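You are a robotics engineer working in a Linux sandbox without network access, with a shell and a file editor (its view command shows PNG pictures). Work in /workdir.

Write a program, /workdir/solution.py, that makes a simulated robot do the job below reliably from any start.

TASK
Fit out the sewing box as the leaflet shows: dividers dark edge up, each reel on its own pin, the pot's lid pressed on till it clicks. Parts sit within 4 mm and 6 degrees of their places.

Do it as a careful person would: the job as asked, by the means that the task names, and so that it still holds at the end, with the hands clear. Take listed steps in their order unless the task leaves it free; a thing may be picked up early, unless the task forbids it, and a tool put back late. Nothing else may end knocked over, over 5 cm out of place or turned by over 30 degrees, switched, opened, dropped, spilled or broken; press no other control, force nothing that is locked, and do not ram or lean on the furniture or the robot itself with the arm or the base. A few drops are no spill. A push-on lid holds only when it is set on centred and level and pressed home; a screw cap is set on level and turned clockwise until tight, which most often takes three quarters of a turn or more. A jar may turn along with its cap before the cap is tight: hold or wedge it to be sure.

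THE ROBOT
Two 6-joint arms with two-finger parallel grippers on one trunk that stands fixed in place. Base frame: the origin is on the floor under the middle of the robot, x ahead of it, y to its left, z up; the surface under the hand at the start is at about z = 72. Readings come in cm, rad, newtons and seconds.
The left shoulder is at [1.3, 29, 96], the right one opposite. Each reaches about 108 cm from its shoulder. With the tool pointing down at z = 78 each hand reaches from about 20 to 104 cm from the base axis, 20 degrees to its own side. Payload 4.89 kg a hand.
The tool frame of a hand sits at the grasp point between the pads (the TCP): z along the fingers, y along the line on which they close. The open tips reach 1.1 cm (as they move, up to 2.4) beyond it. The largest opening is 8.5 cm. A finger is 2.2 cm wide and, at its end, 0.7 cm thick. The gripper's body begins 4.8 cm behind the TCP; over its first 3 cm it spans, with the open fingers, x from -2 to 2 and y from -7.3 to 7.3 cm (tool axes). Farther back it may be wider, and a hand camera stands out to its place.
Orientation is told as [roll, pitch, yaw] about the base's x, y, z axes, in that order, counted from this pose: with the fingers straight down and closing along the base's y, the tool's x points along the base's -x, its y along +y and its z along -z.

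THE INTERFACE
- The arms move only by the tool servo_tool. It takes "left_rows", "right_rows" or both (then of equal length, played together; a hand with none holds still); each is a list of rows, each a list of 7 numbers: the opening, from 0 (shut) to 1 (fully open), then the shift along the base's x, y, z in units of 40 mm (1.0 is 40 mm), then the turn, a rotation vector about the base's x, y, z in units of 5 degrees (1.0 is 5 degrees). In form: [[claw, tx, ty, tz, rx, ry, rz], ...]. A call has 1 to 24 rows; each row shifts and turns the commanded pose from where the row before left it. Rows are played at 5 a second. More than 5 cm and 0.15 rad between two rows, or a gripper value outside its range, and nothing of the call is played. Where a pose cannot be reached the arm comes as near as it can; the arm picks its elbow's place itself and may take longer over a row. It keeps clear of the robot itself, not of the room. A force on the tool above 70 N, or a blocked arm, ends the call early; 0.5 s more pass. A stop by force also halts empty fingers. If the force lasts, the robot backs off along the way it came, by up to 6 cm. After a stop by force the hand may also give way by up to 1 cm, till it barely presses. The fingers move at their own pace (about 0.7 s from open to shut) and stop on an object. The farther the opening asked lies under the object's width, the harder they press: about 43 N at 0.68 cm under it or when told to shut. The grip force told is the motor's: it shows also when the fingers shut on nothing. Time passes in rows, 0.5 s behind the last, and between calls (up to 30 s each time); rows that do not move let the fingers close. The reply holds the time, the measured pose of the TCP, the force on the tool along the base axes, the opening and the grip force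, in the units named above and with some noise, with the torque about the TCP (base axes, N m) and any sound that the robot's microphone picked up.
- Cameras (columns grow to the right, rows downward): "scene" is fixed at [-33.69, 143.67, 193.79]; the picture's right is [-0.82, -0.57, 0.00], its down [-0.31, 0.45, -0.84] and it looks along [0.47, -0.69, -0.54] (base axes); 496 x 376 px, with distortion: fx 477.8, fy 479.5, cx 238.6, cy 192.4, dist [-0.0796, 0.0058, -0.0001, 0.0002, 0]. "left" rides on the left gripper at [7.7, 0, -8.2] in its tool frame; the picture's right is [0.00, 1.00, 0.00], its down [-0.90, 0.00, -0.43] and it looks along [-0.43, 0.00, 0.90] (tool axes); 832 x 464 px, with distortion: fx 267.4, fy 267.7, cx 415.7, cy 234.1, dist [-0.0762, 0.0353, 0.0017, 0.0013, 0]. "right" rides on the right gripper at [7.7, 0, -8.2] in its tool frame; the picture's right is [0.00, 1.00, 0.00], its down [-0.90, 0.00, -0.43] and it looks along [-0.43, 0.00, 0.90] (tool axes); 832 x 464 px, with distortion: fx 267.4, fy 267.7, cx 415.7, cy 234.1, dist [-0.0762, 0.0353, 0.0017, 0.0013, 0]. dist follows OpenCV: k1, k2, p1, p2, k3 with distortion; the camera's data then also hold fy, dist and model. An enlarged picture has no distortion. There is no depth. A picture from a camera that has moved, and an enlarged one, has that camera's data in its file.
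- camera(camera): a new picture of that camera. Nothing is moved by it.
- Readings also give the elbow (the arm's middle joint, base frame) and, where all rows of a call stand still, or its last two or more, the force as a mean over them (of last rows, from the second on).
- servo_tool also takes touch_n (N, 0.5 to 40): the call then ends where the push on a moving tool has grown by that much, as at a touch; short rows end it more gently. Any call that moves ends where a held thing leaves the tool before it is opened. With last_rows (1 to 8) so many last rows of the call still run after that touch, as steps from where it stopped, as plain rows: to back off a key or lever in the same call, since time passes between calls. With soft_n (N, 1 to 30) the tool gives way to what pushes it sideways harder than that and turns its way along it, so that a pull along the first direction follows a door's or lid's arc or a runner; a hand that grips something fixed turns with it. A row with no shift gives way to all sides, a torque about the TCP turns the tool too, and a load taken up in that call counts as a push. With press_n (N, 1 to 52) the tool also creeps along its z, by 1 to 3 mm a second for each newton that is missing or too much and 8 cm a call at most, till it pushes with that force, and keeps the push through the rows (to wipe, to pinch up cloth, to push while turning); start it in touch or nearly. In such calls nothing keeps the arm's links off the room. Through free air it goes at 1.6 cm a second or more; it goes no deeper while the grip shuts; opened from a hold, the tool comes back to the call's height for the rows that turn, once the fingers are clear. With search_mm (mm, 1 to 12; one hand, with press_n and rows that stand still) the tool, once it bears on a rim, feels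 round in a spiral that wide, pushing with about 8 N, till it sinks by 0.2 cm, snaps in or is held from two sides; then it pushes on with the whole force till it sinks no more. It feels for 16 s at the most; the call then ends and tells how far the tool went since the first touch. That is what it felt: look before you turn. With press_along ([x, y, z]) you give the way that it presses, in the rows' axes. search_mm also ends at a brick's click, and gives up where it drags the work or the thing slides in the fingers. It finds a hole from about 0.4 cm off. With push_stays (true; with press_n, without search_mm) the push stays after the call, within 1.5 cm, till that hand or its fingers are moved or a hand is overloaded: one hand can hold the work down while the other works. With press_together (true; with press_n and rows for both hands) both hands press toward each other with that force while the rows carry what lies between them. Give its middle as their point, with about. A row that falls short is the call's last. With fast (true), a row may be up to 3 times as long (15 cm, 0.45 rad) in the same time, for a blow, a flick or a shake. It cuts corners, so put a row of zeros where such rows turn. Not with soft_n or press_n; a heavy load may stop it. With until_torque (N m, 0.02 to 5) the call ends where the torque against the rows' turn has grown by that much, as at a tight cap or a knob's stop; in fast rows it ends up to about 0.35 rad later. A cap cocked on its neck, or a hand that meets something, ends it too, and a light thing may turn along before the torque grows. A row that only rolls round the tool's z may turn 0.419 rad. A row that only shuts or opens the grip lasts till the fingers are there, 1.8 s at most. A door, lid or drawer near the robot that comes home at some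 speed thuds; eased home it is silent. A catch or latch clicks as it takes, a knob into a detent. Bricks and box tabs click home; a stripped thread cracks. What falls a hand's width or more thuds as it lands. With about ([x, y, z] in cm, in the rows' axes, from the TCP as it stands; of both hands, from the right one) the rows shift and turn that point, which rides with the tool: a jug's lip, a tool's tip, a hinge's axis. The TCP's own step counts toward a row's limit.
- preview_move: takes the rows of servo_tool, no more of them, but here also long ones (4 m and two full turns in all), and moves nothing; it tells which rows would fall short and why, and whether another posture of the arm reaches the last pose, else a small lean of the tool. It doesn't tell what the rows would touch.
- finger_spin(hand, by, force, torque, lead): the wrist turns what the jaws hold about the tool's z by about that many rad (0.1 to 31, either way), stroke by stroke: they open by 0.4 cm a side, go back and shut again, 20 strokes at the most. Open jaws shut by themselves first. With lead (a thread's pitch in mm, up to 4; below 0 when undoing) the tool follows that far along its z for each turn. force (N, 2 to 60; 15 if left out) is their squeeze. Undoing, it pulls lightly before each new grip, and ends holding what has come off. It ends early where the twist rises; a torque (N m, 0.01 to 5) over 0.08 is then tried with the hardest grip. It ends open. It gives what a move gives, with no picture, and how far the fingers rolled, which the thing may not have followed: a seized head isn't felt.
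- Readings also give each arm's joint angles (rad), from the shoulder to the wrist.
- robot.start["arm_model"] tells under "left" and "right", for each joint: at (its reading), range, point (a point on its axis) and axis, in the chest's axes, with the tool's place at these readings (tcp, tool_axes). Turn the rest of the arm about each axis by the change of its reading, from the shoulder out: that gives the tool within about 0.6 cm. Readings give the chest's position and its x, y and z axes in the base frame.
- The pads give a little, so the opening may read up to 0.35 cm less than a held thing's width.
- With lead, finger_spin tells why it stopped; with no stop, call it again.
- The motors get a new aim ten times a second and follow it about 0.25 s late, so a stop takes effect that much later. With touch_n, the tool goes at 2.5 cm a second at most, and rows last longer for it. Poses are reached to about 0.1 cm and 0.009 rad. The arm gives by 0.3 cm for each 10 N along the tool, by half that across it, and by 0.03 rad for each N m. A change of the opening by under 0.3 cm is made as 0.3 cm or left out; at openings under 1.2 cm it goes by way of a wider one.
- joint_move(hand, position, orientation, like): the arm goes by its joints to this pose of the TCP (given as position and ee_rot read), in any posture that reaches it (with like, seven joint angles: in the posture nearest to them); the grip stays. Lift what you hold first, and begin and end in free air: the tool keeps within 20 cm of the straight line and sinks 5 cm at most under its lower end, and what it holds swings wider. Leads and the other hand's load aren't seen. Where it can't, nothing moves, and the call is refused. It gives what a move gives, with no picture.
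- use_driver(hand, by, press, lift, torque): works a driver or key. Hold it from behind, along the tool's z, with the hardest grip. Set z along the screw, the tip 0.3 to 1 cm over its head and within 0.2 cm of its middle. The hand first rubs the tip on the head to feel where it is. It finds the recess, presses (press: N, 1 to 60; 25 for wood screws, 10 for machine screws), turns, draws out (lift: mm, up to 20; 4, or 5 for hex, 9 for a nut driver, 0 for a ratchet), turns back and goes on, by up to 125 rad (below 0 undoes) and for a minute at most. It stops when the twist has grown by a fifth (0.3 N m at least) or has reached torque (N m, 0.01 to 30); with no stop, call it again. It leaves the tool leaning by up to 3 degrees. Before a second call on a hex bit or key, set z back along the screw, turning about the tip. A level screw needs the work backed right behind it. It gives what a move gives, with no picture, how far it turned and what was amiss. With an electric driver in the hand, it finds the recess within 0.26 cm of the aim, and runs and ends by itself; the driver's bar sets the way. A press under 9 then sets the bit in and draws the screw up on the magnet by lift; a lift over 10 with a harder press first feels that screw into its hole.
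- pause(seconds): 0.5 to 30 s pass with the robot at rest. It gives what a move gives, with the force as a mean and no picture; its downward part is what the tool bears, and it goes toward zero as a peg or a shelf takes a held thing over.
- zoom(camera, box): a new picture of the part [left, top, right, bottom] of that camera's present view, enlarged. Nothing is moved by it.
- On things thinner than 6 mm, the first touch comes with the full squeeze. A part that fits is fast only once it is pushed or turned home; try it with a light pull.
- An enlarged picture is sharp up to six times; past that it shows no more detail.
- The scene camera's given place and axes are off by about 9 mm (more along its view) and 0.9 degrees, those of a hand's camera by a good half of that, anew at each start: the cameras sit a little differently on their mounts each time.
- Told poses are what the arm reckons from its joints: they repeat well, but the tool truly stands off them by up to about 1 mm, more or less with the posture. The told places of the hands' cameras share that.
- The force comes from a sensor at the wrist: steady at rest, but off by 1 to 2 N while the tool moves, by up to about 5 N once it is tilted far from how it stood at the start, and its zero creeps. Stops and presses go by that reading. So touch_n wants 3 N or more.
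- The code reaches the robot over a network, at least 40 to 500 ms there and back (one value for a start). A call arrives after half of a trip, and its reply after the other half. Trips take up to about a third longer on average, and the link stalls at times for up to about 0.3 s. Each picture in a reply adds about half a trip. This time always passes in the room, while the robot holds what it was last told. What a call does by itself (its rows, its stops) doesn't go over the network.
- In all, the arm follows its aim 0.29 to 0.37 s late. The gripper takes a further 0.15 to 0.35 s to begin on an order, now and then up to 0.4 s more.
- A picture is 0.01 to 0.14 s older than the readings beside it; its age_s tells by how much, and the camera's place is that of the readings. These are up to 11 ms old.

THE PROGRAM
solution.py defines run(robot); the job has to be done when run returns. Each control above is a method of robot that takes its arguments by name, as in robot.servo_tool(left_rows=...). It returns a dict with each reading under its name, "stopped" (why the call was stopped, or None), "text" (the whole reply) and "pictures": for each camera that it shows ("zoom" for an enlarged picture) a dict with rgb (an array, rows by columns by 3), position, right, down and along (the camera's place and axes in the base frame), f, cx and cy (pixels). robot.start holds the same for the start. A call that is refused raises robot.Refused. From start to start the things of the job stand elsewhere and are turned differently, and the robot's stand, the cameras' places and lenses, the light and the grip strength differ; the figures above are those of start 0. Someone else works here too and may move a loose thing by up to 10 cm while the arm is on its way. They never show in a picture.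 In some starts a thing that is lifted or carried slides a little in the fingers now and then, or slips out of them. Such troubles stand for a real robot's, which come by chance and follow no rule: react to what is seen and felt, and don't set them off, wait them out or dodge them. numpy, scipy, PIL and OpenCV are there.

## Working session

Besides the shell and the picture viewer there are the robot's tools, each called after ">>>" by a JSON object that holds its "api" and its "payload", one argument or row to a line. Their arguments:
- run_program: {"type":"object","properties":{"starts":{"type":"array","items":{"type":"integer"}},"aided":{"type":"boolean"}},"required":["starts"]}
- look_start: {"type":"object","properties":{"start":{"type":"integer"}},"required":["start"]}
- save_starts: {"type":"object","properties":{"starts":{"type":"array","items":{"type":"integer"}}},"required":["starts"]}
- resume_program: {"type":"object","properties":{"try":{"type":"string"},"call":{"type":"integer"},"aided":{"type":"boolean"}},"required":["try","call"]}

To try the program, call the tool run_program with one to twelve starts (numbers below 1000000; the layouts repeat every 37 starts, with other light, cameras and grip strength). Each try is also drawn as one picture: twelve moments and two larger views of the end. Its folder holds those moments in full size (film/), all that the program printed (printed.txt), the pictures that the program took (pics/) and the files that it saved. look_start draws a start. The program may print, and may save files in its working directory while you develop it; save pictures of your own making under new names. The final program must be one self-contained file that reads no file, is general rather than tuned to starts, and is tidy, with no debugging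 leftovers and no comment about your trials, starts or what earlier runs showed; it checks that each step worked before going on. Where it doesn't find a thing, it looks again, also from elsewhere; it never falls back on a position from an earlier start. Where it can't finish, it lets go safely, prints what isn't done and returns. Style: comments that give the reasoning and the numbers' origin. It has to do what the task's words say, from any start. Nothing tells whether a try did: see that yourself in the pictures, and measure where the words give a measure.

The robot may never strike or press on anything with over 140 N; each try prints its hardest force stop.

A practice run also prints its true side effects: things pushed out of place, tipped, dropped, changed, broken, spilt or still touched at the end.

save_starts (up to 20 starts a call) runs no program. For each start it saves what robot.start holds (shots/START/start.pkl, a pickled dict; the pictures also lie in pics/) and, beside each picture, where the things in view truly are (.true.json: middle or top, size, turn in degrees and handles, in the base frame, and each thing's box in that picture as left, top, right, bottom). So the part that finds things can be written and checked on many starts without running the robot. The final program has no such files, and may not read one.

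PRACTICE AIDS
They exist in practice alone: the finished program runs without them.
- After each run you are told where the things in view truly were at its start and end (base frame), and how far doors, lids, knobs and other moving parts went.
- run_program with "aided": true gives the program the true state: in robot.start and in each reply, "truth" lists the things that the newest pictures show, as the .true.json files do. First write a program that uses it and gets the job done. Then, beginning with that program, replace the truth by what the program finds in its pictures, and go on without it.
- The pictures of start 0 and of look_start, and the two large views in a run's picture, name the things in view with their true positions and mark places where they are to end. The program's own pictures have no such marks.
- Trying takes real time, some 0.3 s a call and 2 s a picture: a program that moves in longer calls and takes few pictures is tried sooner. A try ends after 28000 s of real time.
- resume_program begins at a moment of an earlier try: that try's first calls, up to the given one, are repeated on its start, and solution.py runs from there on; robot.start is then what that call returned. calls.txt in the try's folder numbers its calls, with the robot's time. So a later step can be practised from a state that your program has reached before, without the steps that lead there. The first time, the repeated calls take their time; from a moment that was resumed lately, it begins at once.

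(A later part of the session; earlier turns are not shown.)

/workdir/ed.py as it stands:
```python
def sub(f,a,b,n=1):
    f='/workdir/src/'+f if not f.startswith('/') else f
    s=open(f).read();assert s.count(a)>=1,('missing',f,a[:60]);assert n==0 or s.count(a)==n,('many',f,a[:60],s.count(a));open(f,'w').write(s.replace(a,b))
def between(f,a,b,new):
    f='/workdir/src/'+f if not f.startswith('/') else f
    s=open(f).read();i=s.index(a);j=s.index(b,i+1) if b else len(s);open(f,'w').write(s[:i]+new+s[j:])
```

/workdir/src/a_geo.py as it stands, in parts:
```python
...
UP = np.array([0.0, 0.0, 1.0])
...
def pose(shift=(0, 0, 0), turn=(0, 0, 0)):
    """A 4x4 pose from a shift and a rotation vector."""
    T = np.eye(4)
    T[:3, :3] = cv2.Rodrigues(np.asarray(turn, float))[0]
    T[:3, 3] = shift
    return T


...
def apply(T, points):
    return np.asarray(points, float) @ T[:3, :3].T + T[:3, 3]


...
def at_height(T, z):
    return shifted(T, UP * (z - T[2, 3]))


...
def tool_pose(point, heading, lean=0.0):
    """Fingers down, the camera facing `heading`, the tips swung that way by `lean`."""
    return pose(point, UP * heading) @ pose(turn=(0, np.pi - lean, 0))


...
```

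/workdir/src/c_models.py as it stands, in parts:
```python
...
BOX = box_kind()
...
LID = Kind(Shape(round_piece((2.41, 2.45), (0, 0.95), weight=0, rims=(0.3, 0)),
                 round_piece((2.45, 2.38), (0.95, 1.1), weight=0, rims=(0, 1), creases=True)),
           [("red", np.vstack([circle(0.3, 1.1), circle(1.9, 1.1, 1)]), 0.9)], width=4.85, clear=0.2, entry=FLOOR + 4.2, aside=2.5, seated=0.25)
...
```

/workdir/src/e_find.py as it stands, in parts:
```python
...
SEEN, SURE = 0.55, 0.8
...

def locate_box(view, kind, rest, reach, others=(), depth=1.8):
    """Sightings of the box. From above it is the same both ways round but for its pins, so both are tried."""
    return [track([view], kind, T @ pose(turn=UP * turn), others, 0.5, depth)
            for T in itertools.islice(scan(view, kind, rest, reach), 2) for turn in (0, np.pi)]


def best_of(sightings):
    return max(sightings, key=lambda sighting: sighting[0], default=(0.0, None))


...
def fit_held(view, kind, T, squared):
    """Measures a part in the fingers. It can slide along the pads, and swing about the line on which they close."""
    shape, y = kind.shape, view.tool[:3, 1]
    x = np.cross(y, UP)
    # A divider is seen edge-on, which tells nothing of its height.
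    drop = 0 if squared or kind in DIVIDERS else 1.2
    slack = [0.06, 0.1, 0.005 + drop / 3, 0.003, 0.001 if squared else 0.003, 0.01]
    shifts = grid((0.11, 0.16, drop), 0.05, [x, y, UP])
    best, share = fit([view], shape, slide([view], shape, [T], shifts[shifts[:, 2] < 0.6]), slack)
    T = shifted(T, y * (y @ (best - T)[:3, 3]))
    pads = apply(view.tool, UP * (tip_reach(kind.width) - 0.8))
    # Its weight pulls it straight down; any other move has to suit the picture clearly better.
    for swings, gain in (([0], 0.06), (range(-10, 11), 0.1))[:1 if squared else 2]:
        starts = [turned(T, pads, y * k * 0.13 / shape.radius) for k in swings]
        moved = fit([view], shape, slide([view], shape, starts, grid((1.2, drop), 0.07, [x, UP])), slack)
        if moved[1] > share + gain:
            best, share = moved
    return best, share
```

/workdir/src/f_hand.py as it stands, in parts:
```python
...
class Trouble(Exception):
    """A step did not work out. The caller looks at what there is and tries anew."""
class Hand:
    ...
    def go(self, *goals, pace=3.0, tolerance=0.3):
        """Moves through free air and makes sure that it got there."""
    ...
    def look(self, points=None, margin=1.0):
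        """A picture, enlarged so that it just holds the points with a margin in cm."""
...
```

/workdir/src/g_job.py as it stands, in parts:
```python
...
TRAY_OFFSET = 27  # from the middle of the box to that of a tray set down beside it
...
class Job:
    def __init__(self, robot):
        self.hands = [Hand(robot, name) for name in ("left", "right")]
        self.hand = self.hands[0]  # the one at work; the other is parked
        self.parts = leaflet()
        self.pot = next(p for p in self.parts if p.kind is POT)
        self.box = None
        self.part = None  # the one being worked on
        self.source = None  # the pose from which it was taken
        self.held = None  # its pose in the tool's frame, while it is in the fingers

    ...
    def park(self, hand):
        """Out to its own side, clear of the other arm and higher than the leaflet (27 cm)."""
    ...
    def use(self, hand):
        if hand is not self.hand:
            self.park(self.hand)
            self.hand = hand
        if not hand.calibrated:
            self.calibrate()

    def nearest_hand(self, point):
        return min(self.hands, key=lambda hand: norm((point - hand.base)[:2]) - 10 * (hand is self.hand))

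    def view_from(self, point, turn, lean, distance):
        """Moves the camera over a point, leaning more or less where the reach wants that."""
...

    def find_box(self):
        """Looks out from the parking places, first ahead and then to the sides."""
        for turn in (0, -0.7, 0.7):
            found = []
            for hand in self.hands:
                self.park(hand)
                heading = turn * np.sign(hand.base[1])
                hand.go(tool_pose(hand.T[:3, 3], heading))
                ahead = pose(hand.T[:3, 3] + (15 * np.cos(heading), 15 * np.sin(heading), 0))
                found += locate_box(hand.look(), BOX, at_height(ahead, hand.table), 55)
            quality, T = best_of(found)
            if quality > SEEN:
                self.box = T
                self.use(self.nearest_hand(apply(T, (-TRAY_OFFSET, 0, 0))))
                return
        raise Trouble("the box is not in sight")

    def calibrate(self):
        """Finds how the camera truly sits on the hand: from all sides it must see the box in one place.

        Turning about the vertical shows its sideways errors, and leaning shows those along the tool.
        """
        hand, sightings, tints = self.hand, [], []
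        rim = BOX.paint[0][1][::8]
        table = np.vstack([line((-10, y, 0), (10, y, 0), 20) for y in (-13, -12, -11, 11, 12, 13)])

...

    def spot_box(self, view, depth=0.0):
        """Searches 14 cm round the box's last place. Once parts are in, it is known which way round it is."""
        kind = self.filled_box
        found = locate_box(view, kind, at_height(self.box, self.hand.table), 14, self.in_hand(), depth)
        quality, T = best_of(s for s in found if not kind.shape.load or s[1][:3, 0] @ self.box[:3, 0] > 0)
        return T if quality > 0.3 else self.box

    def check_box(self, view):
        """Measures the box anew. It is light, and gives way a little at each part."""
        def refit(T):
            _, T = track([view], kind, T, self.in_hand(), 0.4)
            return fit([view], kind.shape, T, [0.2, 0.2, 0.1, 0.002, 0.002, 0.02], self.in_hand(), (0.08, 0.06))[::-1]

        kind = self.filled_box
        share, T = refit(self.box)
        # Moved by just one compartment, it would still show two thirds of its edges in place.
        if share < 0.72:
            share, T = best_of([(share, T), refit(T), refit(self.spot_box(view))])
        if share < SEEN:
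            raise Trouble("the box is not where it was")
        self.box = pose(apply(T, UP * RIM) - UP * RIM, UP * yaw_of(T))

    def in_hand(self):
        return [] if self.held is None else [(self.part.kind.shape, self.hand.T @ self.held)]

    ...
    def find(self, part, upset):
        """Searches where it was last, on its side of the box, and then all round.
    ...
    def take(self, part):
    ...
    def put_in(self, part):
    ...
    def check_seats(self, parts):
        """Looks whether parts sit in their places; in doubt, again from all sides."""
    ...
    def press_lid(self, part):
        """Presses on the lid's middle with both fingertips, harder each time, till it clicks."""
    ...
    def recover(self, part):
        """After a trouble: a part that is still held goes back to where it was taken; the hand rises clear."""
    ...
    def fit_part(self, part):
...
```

```bash
cd /workdir && sed -n 421,900p src/g_job.py; cat src/z_shim.py; cat build.sh mk.sh exp_salv.py
```

```text
                return
        raise Trouble("it does not come to rest over its place")

    def gap(self, part):
        """How far the held part's foot is above its seat."""
        return (self.hand.T @ self.held - self.box @ part.seat)[2, 3]

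    def square_up(self, part, offset):
        """Set down on the rim beside its place, a part levels itself in the fingers and shows its true height."""
        hand, kind = self.hand, part.kind
        start = shifted(self.over_seat(part, kind.entry + 0.5), offset)
        hand.feel(at_height(start, hand.T[2, 3]), start, pace=0.3)
        if not hand.feel(shifted(start, -UP * 1.6), force=10, pace=0.12):
            raise Trouble("it did not come down on the rim")
        T = hand.T @ self.held
        self.held = inverse(hand.T) @ pose((*T[:2, 3], self.box[2, 3] + kind.entry), UP * yaw_of(T))
        hand.go(shifted(hand.T, UP * 1.0), self.over_seat(part, kind.entry + 1.2, kind.aside), pace=0.7)
        self.measure_held(part, squared=True)

    def ease(self, goals, force, shift, turn=STILL[1]):
        """Feels its way down. Where friction holds the part on a lead-in, it sways under a push of about 3 N."""
        hand = self.hand
        for scale in (1, 1.6):
            if not hand.feel(*goals, force=force, pace=0.1):
                return True
            sways = [(k * scale * shift, k * scale * turn) for k in (1, 0, -1, -1, 0, 1)]
            hand.play([(-UP * 0.08, STILL[1]), *sways])
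            goals = goals[-1:]
        return not hand.feel(*goals, force=force, pace=0.1)

    def lower(self, part, nudge):
        """Straight down over a pin or into a compartment."""
        hand = self.hand
        start = shifted(self.over_seat(part, part.kind.entry + 0.35), nudge)
        hand.feel(start)
        hand.settle(start)
        end = shifted(hand.T, -UP * (self.gap(part) + 0.3))
        if not hand.feel(shifted(hand.T, -UP * 0.8), force=4, pace=0.1):
            hand.feel(end, force=5, pace=0.2)

    def lower_divider(self, part, nudge):
        """A divider has 0.4 mm of play at each end and no lead-in there, so it goes in one end first."""
        def stage(depth, along, slant):
            return self.slanted(part, RIM - depth, along, slant, nudge)

        hand = self.hand
        self.square_up(part, -self.box[:3, :2] @ np.sign(part.seat[:2, 3].round(1)))
        x, y = (self.box @ part.seat)[:3, :2].T
        start = stage(-0.3, 0.13, 2)
        hand.feel(shifted(start, UP * 0.3), start, pace=0.3)
        hand.settle(start)
        if not self.ease([stage(0.3, 0.13, 2)], 4, 0.12 * y):
            return
        # With the near end pressed against its wall, the far end has all the play to itself. It sways about the near one.
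        if not self.ease([stage(0.3, -0.15, 2), stage(1.0, -0.2, 2), stage(1.1, -0.12, 0)], 6, 0.09 * y, 0.01 * UP):
            return
        # Half way down, the notches of crossing dividers meet.
        if self.ease([shifted(hand.T, -UP * (self.gap(part) - 0.6))], 8, 0.12 * x):
            hand.feel(shifted(hand.T, -UP * 1.2), force=9, pace=0.15)

    def lower_lid(self, part, nudge):
        """The lid has 0.5 mm of play and no lead-in. Its near edge is hooked over the pot first, and centres it."""
        def over_pot():
            return (self.box @ (self.pot.fitted - part.seat))[:3, 3] * (1, 1, 0)

        hand, rim = self.hand, part.kind.entry
        self.square_up(part, over_pot() + 0.4 * hand.T[:3, 1])
        nudge = nudge + over_pot()
        start = self.slanted(part, rim + 0.3, -0.35, 12, nudge)
        hand.go(shifted(start, UP * 0.3), start, pace=0.7)
        hand.settle(start)
        if hand.feel(shifted(start, -UP * 0.6), force=4, pace=0.1):
            return
        hand.feel(self.slanted(part, rim - 0.3, 0.3, 12, nudge), force=4, pace=0.1)
        hand.feel(self.slanted(part, rim - 0.3, 0.3, 0, nudge), force=4, pace=0.25)
        # On its way down it takes the pot back to the middle of the compartment.
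        hand.feel(self.over_seat(part, rim - 0.5), self.over_seat(part, rim - 1.1), force=5, pace=0.1)

    def put_in(self, part):
        hand = self.hand
        lower = self.lower_divider if part.kind in DIVIDERS else self.lower_lid if part.kind is LID else self.lower
        for x, y in ((0, 0), (0, 0), (0.1, 0.1), (-0.1, -0.1), (0.1, -0.1), (-0.1, 0.1)):
            self.line_up(part)
            lower(part, self.box[:3, :2] @ (x, y))
            self.check_grip(part)
            if self.gap(part) < part.kind.seated:
                part.fitted = part.seat
                self.let_go()
                return
        raise Trouble("it does not go into its place")

    def let_go(self):
        """Opens no wider than a compartment allows, and rises clear."""
        hand, self.held = self.hand, None
        hand.jaws(hand.opening + 0.55)
        hand.play(hand.path([at_height(hand.T, max(hand.T[2, 3], hand.table + CLEAR + 3.5))], 1.0) + [STILL])

    def accept(self, part, T):
        """Notes a part as fitted if pose T is well within the task's 4 mm and 6 degrees of its place."""
        off, angle = deviation(part.kind, T, self.box @ part.seat)
        if off < 0.35 and angle < rad(4):
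            part.pose, part.fitted = None, inverse(self.box) @ T

    def check_seats(self, parts):
        """Looks whether parts sit in their places; in doubt, again from all sides."""
        self.hand.jaws(OPEN)
        view = self.hand.look(apply(self.box, BOX.shape.corners))
        self.check_box(view)
        for part in parts:
            shape, seat = part.kind.shape, self.box @ part.seat
            part.fitted, part.last = None, apply(seat, shape.middle)
            for doubt in (False, True):
                if part.fitted is None:
                    views = self.look_round(part.last, shape.radius + 2) if doubt else [view]
                    T, share = fit(views, shape, seat, [0.15, 0.15, 0.1, 0.01, 0.02, 0.02], self.things(part), (0.3, 0.2, 0.1, 0.07))
                    if share > 0.4:
                        self.accept(part, T)
            if part.fitted is None:
                raise Trouble(f"the {part.name} does not sit in its place")

    def press_lid(self, part):
        """Presses on the lid's middle with both fingertips, harder each time, till it clicks."""
        hand = self.hand
        hand.jaws(1.5)
        top = apply(self.box @ part.fitted, UP * (LID.height + tip_reach(1.5)))
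        goal = tool_pose(top, self.forward)
        self.travel(shifted(goal, UP * 1.5))
        hand.feel(shifted(goal, -UP * 0.5), force=4, pace=0.12)
        for force in (15, 25, 35, 45, 52):
            if not self.clicked():
                hand.play([STILL] * 6, press_n=force)
        hand.feel(shifted(hand.T, UP * 0.5), force=40)
        self.let_go()
        if not self.clicked():
            part.fitted = None
            raise Trouble("it did not click")

    def clicked(self):
        return any("snap" in sound or "click" in sound for sound in self.hand.sounds)

    # ---- a part that has fallen

    def salvage(self, part, point):
        """Looks for a part that lies anyhow near `point`, and stands it up on the bare table."""
        kind = part.kind
        for _ in range(6):
            T, part.pose = self.find_fallen(part, point), None
            if T is None:
                return
            if kind.reversible and T[2, 2] < 0:
                T = turned(T, apply(T, kind.shape.middle), np.pi * T[:3, 0])
            point = part.last = apply(T, kind.shape.middle)
            if tilt_of(T) < rad(4) and T[2, 3] < self.hand.table + TRAY_FLOOR + 0.25:
                part.pose = self.set_down(T)
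            elif kind is not LID:
                self.accept(part, T)
            if part.pose is not None or part.fitted is not None:
                return
            pick = self.pick_up(part, T)
            if pick and pick.flat:
                self.hand_over(part)
            elif pick:
                self.lay_down(part, pick.lean)
            point = part.last
            self.use(self.nearest_hand(point))

    def find_fallen(self, part, point):
        """A wide search, unless the part is known roughly, and then a close one. Returns its pose."""
        kind, others, T = part.kind, self.things(part), part.pose
        if T is None:
            point = np.r_[point[:2], self.hand.table + 3.5]
            quality, T = best_of(locate_fallen(self.look_round(point, 16), kind, point, 16, others))
            if quality < 0.15:
                return None
        point = apply(T, kind.shape.middle)
        views = self.look_round(point, kind.shape.radius + 3)
        found = [track_fallen(views, kind, T, others)]
        if found[0][0] < SURE:
            found += locate_fallen(views, kind, point, 5, others)
        quality, T = best_of(found)
        if quality < SEEN - 0.05 and part.pose is not None:
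            part.pose = None
            return self.find_fallen(part, point)
        return T if quality > SEEN - 0.05 else None

    def pick_up(self, part, T):
        """Takes a fallen part by the grip that has most room and gains most. Returns that grip if it holds."""
        hand, kind, options = self.hand, part.kind, []
        for X in [T, turned(T, apply(T, kind.shape.middle), np.pi * T[:3, 0])][:1 + kind.reversible]:
            for pick in picks(kind, X):
                cost = pick.cost + 5 * clash(pick.tool, pick.width + 0.8, self.obstacles(part, pick.tool[:3, 3]))
                cost += 1.5 * sum(norm((pick.tool - failed)[:3, 3]) < 3 and abs(pick.tool[:3, 1] @ failed[:3, 1]) > 0.8 for failed in part.avoid)
                options.append((cost + 0.1 * abs(hand.roll(pick.tool)), pick, X))
        for _, pick, X in sorted(options, key=lambda option: option[0]):
            above = at_height(pick.tool, max(pick.tool[2, 3] + 4, hand.table + CLEAR + 3.5))
            if hand.can_go(*self.route(above), pick.tool):
                break
        else:
            raise Trouble("it lies where the hand cannot get at it")
        hand.asked = pick.width + 0.8
        self.travel(above)
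        hand.settle(above, 0.06)
        if hand.feel(shifted(pick.tool, UP * 0.8), pace=0.4) or hand.feel(pick.tool, force=4, pace=0.12):
            if hand.T[2, 3] > pick.tool[2, 3] + pick.spare - 0.1:
                part.avoid.append(pick.tool)
                part.pose = T
                hand.go(above, pace=1)
                return None
            hand.go(shifted(hand.T, UP * 0.15))
        hand.grip(np.ptp(kind.shape.corners, axis=0)[:2].min())
        if kind in DIVIDERS and hand.opening < 1:
            # Taken askew, it has turned till the pads hold its faces.
            y = hand.T[:3, 1]
            X = turned(X, apply(X, kind.shape.middle), X[:3, 0] * np.arctan((y @ X[:3, 2]) / (y @ X[:3, 1])))
            pick.flat = False
        self.held, self.source = inverse(hand.T) @ X, X
        hand.go(shifted(hand.T, UP * 1.5), pace=0.5)
        hand.go(at_height(hand.T, hand.table + CARRY), pace=1.5)
        return pick

    def bare_spots(self, part):
        """Free places on the table in front of the box and the trays, those in reach of both arms first."""
        spots = apply(self.box, [(x, y, 0) for y in (-18, -21) for x in (0, -12, 12, -24, 24)])
        room = part.kind.shape.radius + 5
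        free = [spot for spot in spots if all(norm(T[:3, 3] - spot) > room for _, T in self.things(part))]
        return sorted(free, key=lambda spot: norm(spot[:2] - (50, 0)))

    def lay_down(self, part, lean):
        """Sets the held part on a bare spot, with the gripper's body away from the box."""
        hand, kind = self.hand, part.kind
        for spot, turn in itertools.product(self.bare_spots(part), (90, -90) if kind in DIVIDERS else (0, 30, -30, 60, -60, 85, -85)):
            tool = tool_pose(spot, self.forward + rad(turn), lean)
            if kind in DIVIDERS and (tool @ self.held)[2, 2] < -0.7:
                tool = tool @ pose(turn=(0.5, 0, 0))  # upside down, it is made to tip onto its face
            corners = apply(tool @ self.held, kind.shape.corners)
            tool = shifted(tool, spot - (*corners[:, :2].mean(axis=0), corners[:, 2].min()))
            if hand.can_go(at_height(tool, hand.table + CARRY), tool):
                return self.release_at(part, tool)
        raise Trouble("there is no bare spot to set it on")

    def release_at(self, part, tool):
        """Lowers the held part till it bears on the table, and draws the fingers back along themselves."""
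        hand = self.hand
        hand.go(at_height(tool, hand.table + CARRY), shifted(tool, UP * 5), pace=2)
        if not (hand.feel(shifted(tool, UP * 1.0), pace=0.4) or hand.feel(shifted(tool, -UP * 1.5), force=4, pace=0.12)):
            raise Trouble("there is no table under it")
        part.pose, self.held = hand.T @ self.held, None
        part.last = apply(part.pose, part.kind.shape.middle)
        hand.go(shifted(hand.T, UP * 0.1))
        hand.jaws(hand.opening + 0.5)
        hand.jaws(hand.opening + 1.5)
        hand.go(hand.backed(4), shifted(hand.backed(4), UP * 12), pace=1.5)

    def hand_over(self, part):
        """No lean turns a flat divider on edge, so the other hand takes it by its faces in mid-air.

        The two tools stand at right angles, each tilted by 45 degrees toward its own side.
        """
        giver, taker = self.hand, next(hand for hand in self.hands if hand is not self.hand)
        x = inverse(self.held)[0, 3]
        options = []
        for rank, spot in enumerate(self.bare_spots(part)):
            for yaw, heading in itertools.product(np.arange(8) * np.pi / 4, (0, np.pi)):
                taking = tool_pose((x - 7 * np.sign(x + 1), 0, 1.1 + tip_reach(0.5)), heading)
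                station = pose(spot + UP * CARRY, UP * yaw) @ pose(turn=(-np.sign(self.held[2, 1]) * np.pi / 4, 0, 0))
                given, taken = station @ inverse(self.held), station @ taking
                stood = min((pose(spot, UP * (self.forward + turn)) @ taking for turn in rad([-75, 75, -105, 105])), key=lambda T: abs(taker.roll(T)))
                apart = unit(taken[:2, 2]) @ unit(giver.base - taker.base)[:2]
                if apart > 0.5 and giver.reaches(given) and taker.reaches(taken) and taker.reaches(stood):
                    options.append((0.3 * rank - 2 * apart + 0.2 * abs(taker.roll(taken)), given, taken, stood))
        for _, given, taken, stood in sorted(options, key=lambda option: option[0]):
            if giver.can_go(given):
                break
        else:
            return self.lay_down(part, 0)
        giver.go(given, pace=2)
        taker.asked = 3.0
        taker.go(taken @ pose(-UP * 15), taken @ pose(-UP * 3))
        taker.settle(taken @ pose(-UP * 3), 0.06)
        if taker.feel(taken, pace=0.3):
            self.park(taker)
            raise Trouble("the other hand met it on the way")
        taker.grip(part.kind.width)
        self.held, self.hand = inverse(taken) @ given @ self.held, taker
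        giver.jaws(giver.opening + 2)
        giver.go(giver.backed(15))
        self.park(giver)
        self.release_at(part, stood)
        self.use(giver)

    # ---- the whole job

    def recover(self, part):
        """After a trouble: a part that is still held goes back to where it was taken; the hand rises clear."""
        hand = self.hand
        if self.held is not None:
            # What falls lands a little behind the place where the arm comes to a halt.
            back = (self.source - hand.T)[:3, 3] * (1, 1, 0)
            part.last = hand.T[:3, 3] + back * min(1, 5 / (norm(back) + 1e-6))
            if hand.gripping:
                with suppress(Trouble):
                    hand.go(at_height(hand.T, max(hand.T[2, 3], hand.table + CARRY)), pace=1)
                    tool = self.source @ inverse(self.held)
                    hand.go(at_height(tool, hand.T[2, 3]), shifted(tool, UP * CLEAR))
                    hand.settle(shifted(tool, UP * CLEAR))
                    hand.feel(shifted(tool, -UP * 0.5), pace=0.3)
                    part.last = self.source[:3, 3]
        elif part.pose is not None:
            part.last = part.pose[:3, 3]
        part.pose = None
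        self.let_go()

    def fit_part(self, part):
        self.part, upset = part, part.last is not None
        for attempt in range(5):
            try:
                self.find(part, upset)
                if part.fitted is None:
                    self.take(part)
                    upset = True
                    self.hand.sounds.clear()
                    self.put_in(part)
                self.check_seats([part])
                if part.kind is LID:
                    self.press_lid(part)
                return
            except Trouble as trouble:
                print(f"{part.name}: {trouble}")
                upset |= attempt > 0
                self.recover(part)
        raise Trouble(f"the {part.name} could not be fitted")

    def inspect(self):
        """A last look at everything. The lid hides the pot, and stands for it."""
        self.view_from(apply(self.box, UP * 2.5), 0, 5, 26)
        self.check_seats([part for part in self.parts if part is not self.pot])

    def work(self):
        self.find_box()
        for part in self.parts:
            self.fit_part(part)
        self.inspect()


def run(robot):
    job = Job(robot)
    try:
        job.work()
    except Trouble as trouble:
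        print(f"Stopped: {trouble}.")
    undone = [part.name for part in job.parts if part.fitted is None]
    print("Not fitted: " + ", ".join(undone) if undone else "The sewing box is fitted out.")


# ---- DEV SHIM
import sys, pickle, inspect, time as _time
np.set_printoptions(precision=2, suppress=True, linewidth=200)
_REC = []; _LOG = open('log.txt', 'w'); _S = dict(t=0, depth=0, truth=None, calls=0, job=None)
def _log(*a): print('%5.0f c%-4d' % (_S['t'], _S['calls']) + '  ' * _S['depth'], *a, file=_LOG, flush=True)
def _p(T): return '%s%s' % (T[:3, 3].round(2), np.degrees(Rotation.from_matrix(T[:3, :3]).as_euler('xyz')).round(1))
class _Robot:
    def __init__(s, r): s.r = r; s.start = r.start; s.Refused = r.Refused
    def __getattr__(s, n):
        def f(**k):
            _S['calls'] += 1
            r = getattr(s.r, n)(**k); _S['t'] = r.get('time', _S['t']); _S['reply'] = r
            for l in r['text'].splitlines():
                if l.startswith('heard') or 'out of reach' in l: _log('!', l[:200])
                elif 'fall short' in l: _log('preview', l[:150])
            if r.get('stopped') and 'as much as' not in r['stopped']: _log('! STOP', r['stopped'])
            return r
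        return f
def _wrap(cls, name, after=None, before=True):
    f = getattr(cls, name)
    def g(s, *a, **k):
        if before: _log(name, *[x.name for x in a if hasattr(x, 'name')])
        _S['depth'] += before
        try: r = f(s, *a, **k)
        except Trouble as e:
            if not getattr(e, 'told', 0): _log('! TROUBLE', e); e.told = 1
            raise
        finally: _S['depth'] -= before
        if after: after(s, r, *a, **k)
        return r
    setattr(cls, name, g)
def _look(h, v, *a, **k):
    r = _S['reply']; j = _S['job']; part = getattr(j, 'part', None)
    tag = [f.function for f in inspect.stack(0) if f.function not in ('g', '_look', '<listcomp>')][0]
    _REC.append(dict(tag=tag, part=part and part.name, hand=h.name, T=h.T, opening=h.opening, truth=r.get('truth'), corr=h.correction, gains=h.gains, table=h.table, box=j.box, held=j.held, call=_S['calls'],
        parts={p.name: (p.seat, p.pose, p.fitted) for p in j.parts}, pic={k: x for k, x in r['pictures']['zoom'].items() if k != 'rgb'}))
    _log('look', len(_REC) - 1, tag)
def _state(h):
    j = _S['job']
    return 'F%s M%s op %.2f ' % (h.force, h.torque, h.opening) + (_p(inverse(j.box @ j.part.seat) @ h.T @ j.held) if j.held is not None else 'z %.2f' % (h.T[2, 3] - h.table))
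_fit, _track = fit, track
def fit(views, shape, start, *a, **k):
    T, s = _fit(views, shape, start, *a, **k)
    if sys._getframe(1).f_code.co_name != 'track' and 'locate_fallen' not in [sys._getframe(i).f_code.co_name for i in (2, 3)]: _log('fit', 'box' if shape.radius > 13 else 'part', '%.2f' % s, _p(inverse(start) @ T))
    return T, s
def track(views, kind, start, *a, **k):
    q, T = _track(views, kind, start, *a, **k)
    if not any(f.function.startswith('locate') for f in inspect.stack(0)[1:4]): _log('track', 'box' if kind.shape.radius > 13 else 'part', '%.2f' % q, _p(inverse(start) @ T))
    return q, T
def _loc(f):
    def locate(views, kind, *a, **k):
        F = sorted(f(views, kind, *a, **k), key=lambda s: -s[0])
        if F and F[0][0] > .4 or kind.shape.radius > 13: _log('locate', next((p.name for p in _S['job'].parts if p.kind is kind), 'box'), *['%.2f%s' % (q, T[:3, 3].round(1)) for q, T in F[:4] if q > .35])
        return F
    return locate
locate, locate_box, locate_fallen = _loc(locate), _loc(locate_box), _loc(locate_fallen)
_wrap(Hand, 'look', _look, False)
_wrap(Hand, 'feel', lambda h, r, *a, **k: _log('feel', r, k, _state(h)), False)
_wrap(Hand, 'settle', lambda h, r, *a, **k: _log('settle', _state(h)), False)
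_wrap(Hand, 'jaws', lambda h, r, *a, **k: _log('jaws', a, _state(h)), False)
_wrap(Job, 'calibrate', lambda j, r, *a: _log('calibrated', j.hand.name, _p(j.hand.correction), 'box', _p(j.box), j.hand.gains))
_wrap(Job, 'measure_held', lambda j, r, *a, **k: _log('held', _p(j.held), _state(j.hand)), False)
_wrap(Job, 'plan', lambda j, r, *a, **k: _log('plan', j.hand.name, _p(r)), False)
for _n in 'find_box survey take line_up lower lower_lid square_up lower_divider check_seats press_lid recover fit_part inspect salvage lay_down release_at hand_over'.split():
    if hasattr(Job, _n): _wrap(Job, _n)
def _err(part, T):
    ts = [t for t in _S['reply'].get('truth') or [] if part.name.split()[-2 if ' ' in part.name else 0] in t['name'].split()]
    t = min(ts, key=lambda t: norm(t['centre'] - apply(T, part.kind.shape.middle)), default=None)
    return 'tilt %.0f ' % np.degrees(tilt_of(T)) + ('true tilt %s err %s' % (t['tilt'], apply(T, part.kind.shape.middle) - t['centre']) if t else '')
_wrap(Job, 'find_fallen', lambda j, r, part, *a: _log('fallen', r is not None and (_p(inverse(j.box) @ r), _err(part, r))))
_wrap(Job, 'pick_up', lambda j, r, *a: _log('picked', r and (_p(r.tool), 'w %.2f lean %.0f flat %s cost %.2f' % (r.width, np.degrees(r.lean), r.flat, r.cost))))
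_wrap(Job, '__init__', lambda j, r, *a: _S.update(job=j), False)
_run = run
def run(robot):
    t0 = _time.process_time()
    try: _run(_Robot(robot))
    finally: pickle.dump(_REC, open('rec.pkl', 'wb')); _log('cpu', _time.process_time() - t0)
#!/bin/sh
cd /workdir
if [ "$1" = final ]; then cat src/[a-k]_*.py > solution.py; else cat src/[a-k]_*.py src/z_shim.py > solution.py; fi
python -m py_compile solution.py && wc -l solution.py
#!/bin/sh
cd /workdir; ./build.sh && cat exp_salv.py >> solution.py && echo "$1" >> solution.py

_line_up = Job.line_up; _dropped = set()
def _drop(self, part):
    k = self.parts.index(part)
    if k in DROP and k not in _dropped:
        _dropped.add(k); hand = self.hand
        rng = np.random.default_rng(int(abs(self.hands[0].lens['f'] * 1000)) + k)
        high = self.over_seat(part, CLEAR + .5); up = at_height(hand.T, high[2, 3])
        a = hand.path([up], 2.5); steps = hand.path([up, high], 2.5); n = len(steps) - len(a)
        m = len(a) + (int(rng.integers(0, 3)) if rng.random() < .6 else int(rng.integers(0, n - 2)))
        rows = hand.rows(steps[:m + 4][:24])
        for r in list(rows.values())[0][m:]: r[0] = (part.kind.width + .6) / OPEN
        hand.read(hand.robot.servo_tool(**rows)); hand.gripping = False
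        raise Trouble('DROPPED')
    _line_up(self, part)
Job.line_up = _drop
def _work(self):
    self.find_box()
    for k in DO:
        with suppress(Trouble): self.fit_part(self.parts[k])
Job.work = _work
```

```bash
cd /workdir && cat ed.py sm.sh sv.sh lg.sh && python - <<'E'
from ed import *
sub('e_find','(range(-10, 11), 0.1))','(range(-10, 11), 0.2))') if False else None
E
grep -l "box is not where" runs/*/log.txt; grep -h "has been moved\|no longer where" runs/*/log.txt | head -20; ls runs | tail -5
```

```text
def sub(f,a,b,n=1):
    f='/workdir/src/'+f if not f.startswith('/') else f
    s=open(f).read();assert s.count(a)>=1,('missing',f,a[:60]);assert n==0 or s.count(a)==n,('many',f,a[:60],s.count(a));open(f,'w').write(s.replace(a,b))
def between(f,a,b,new):
    f='/workdir/src/'+f if not f.startswith('/') else f
    s=open(f).read();i=s.index(a);j=s.index(b,i+1) if b else len(s);open(f,'w').write(s[:i]+new+s[j:])
#!/bin/sh
for r in /workdir/runs/$1*; do echo ${r##*_} $(grep -E "fit_part|line_up|wiggle|recover" $r/log.txt | awk '/fit_part/{printf " %s",substr($4,1,3)} /line_up/{printf "|"} /wiggle/{printf "~"} /recover/{printf "R"}' | tr ' ' '\n' | grep -vE '^...\|$'); done
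grep -H '!' /workdir/runs/$1*/log.txt | grep -v 'heard: snap' | sed -E 's/ +/ /g; s/.*runs.[0-9]+_//; s/.log.txt//' | cut -c1-160
#!/bin/sh
for r in /workdir/runs/$1*; do echo "== ${r##*/}"; grep -E "fit_part|! |fallen \(|fallen F|picked|hand_over|lay_down|cpu" $r/log.txt | grep -v 'heard: \(thud\|snap\)' | sed -E 's/ +/ /g; s/\[ /[/g; s/ \]/]/g; s/-?0\. /0 /g; s/([[ -])0\./\1./g; s/^ [0-9]+ //; s/[()'"'"',]//g' | cut -c1-${2:-130}; done
#!/bin/sh
# lg.sh run from to
sed -n "/$2/,/$3/p" /workdir/runs/$1/log.txt | sed -E 's/ +/ /g; s/\[ /[/g; s/ \]/]/g; s/-?0\. /0 /g; s/-?0\.\]/0]/g; s/([[ -])0\./\1./g; s/\{.force.: ([0-9]+), .pace.: [0-9.]+\}/f\1/; s/^ [0-9]+ //'
  542 c291      ! TROUBLE it is no longer where it was
  351 c176      ! TROUBLE it is no longer where it was
  112 c54       ! TROUBLE it is no longer where it was
  211 c81       ! TROUBLE it is no longer where it was
  624 c286      ! TROUBLE it is no longer where it was
  651 c299      ! TROUBLE it is no longer where it was
  676 c311      ! TROUBLE it is no longer where it was
  699 c323      ! TROUBLE it is no longer where it was
  583 c251      ! TROUBLE it is no longer where it was
  447 c210      ! TROUBLE it is no longer where it was
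  298 c183    ! TROUBLE it is no longer where it was
  312 c172    ! TROUBLE it is no longer where it was
  132 c74     ! TROUBLE it is no longer where it was
017_start0
017_start4
018_start15
018_start21
018_start4
```

```bash
cd /workdir && python - <<'E'
from ed import *
sub('e_find.py','(range(-10, 11), 0.1))','(range(-10, 11), 0.2))')
between('g_job.py','    def find_box(self):','    def calibrate', '''    def find_box(self):
        """Looks down on its last place, or else out from the parking places, first ahead and then to the sides."""
        if self.hand.calibrated:
            with suppress(Trouble):
                self.view_from(apply(self.box, UP * 2.5), 0, 5, 30)
                return self.check_box(self.hand.look(apply(self.box, BOX.shape.corners), 6))
        for turn in (0, -0.7, 0.7):
            found = []
            for hand in self.hands:
                self.park(hand)
                heading = turn * np.sign(hand.base[1])
                hand.go(tool_pose(hand.T[:3, 3], heading))
                ahead = pose(hand.T[:3, 3] + (15 * np.cos(heading), 15 * np.sin(heading), 0))
                found += self.box_sightings(hand.look(), ahead, 55)
            quality, T = best_of(found)
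            if quality > SEEN:
                self.box = T
                return self.use(self.nearest_hand(apply(T, (-TRAY_OFFSET, 0, 0))))
        raise Trouble("the box is not in sight")

''')
between('g_job.py','    def spot_box(self','    def check_box', '''    def box_sightings(self, view, near, reach, depth=1.8):
        """Once parts hide its pins, it is taken to be the same way round as before."""
        kind = self.filled_box
        found = locate_box(view, kind, at_height(near, self.hand.table), reach, self.in_hand(), depth)
        return [(quality, T) for quality, T in found if not kind.shape.load or T[:3, 0] @ self.box[:3, 0] > 0]

    def spot_box(self, view, depth=0.0):
        """Someone may have moved the box by 10 cm, so it is sought 14 cm round its last place."""
        quality, T = best_of(self.box_sightings(view, self.box, 14, depth))
        return T if quality > 0.3 else self.box

''')
sub('e_find.py','def locate_box(view, kind, rest, reach, others=(), depth=1.8):','def locate_box(view, kind, rest, reach, others, depth):')
between('g_job.py','    def fit_part(self',None,'''    def fit_part(self, part):
        self.part, upset = part, part.last is not None
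        for attempt in range(6):
            try:
                if attempt or self.box is None:
                    self.find_box()
                self.find(part, upset)
                if part.fitted is None:
                    self.take(part)
                    upset = True
                    self.hand.sounds.clear()
                    self.put_in(part)
                else:
                    self.view_from(apply(self.box, UP * 2.5), 0, 5, 26)
                self.check_seats([part])
                if part.kind is LID:
                    self.press_lid(part)
                return
            except self.troubles as trouble:
                print(f"{part.name}: {trouble}")
                upset |= attempt > 0
                self.recover(part)
        part.fitted = None
        raise Trouble(f"the {part.name} could not be fitted")

    def work(self):
        """Fits the parts in order. A last look checks them all again; the lid hides the pot, and stands for it."""
        for _ in range(3):
            for part in self.undone():
                self.fit_part(part)
            try:
                self.view_from(apply(self.box, UP * 2.5), 0, 5, 26)
                return self.check_seats([part for part in self.parts if part is not self.pot])
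            except self.troubles as trouble:
                print(f"last look: {trouble}")
                self.find_box()

    def undone(self):
        return [part for part in self.parts if part.fitted is None]


def run(robot):
    job = Job(robot)
    try:
        job.work()
    except job.troubles as trouble:
        print(f"Stopped: {trouble}.")
    with suppress(*job.troubles):
        job.park(job.hand)
    undone = ", ".join(part.name for part in job.undone())
    print(f"Not fitted: {undone}." if undone else "The sewing box is fitted out.")
''')
sub('g_job.py','''        self.hand = self.hands[0]  #''','''        self.troubles = (Trouble, robot.Refused)
        self.hand = self.hands[0]  #''')
E
./build.sh
```

```text
1789 solution.py
```

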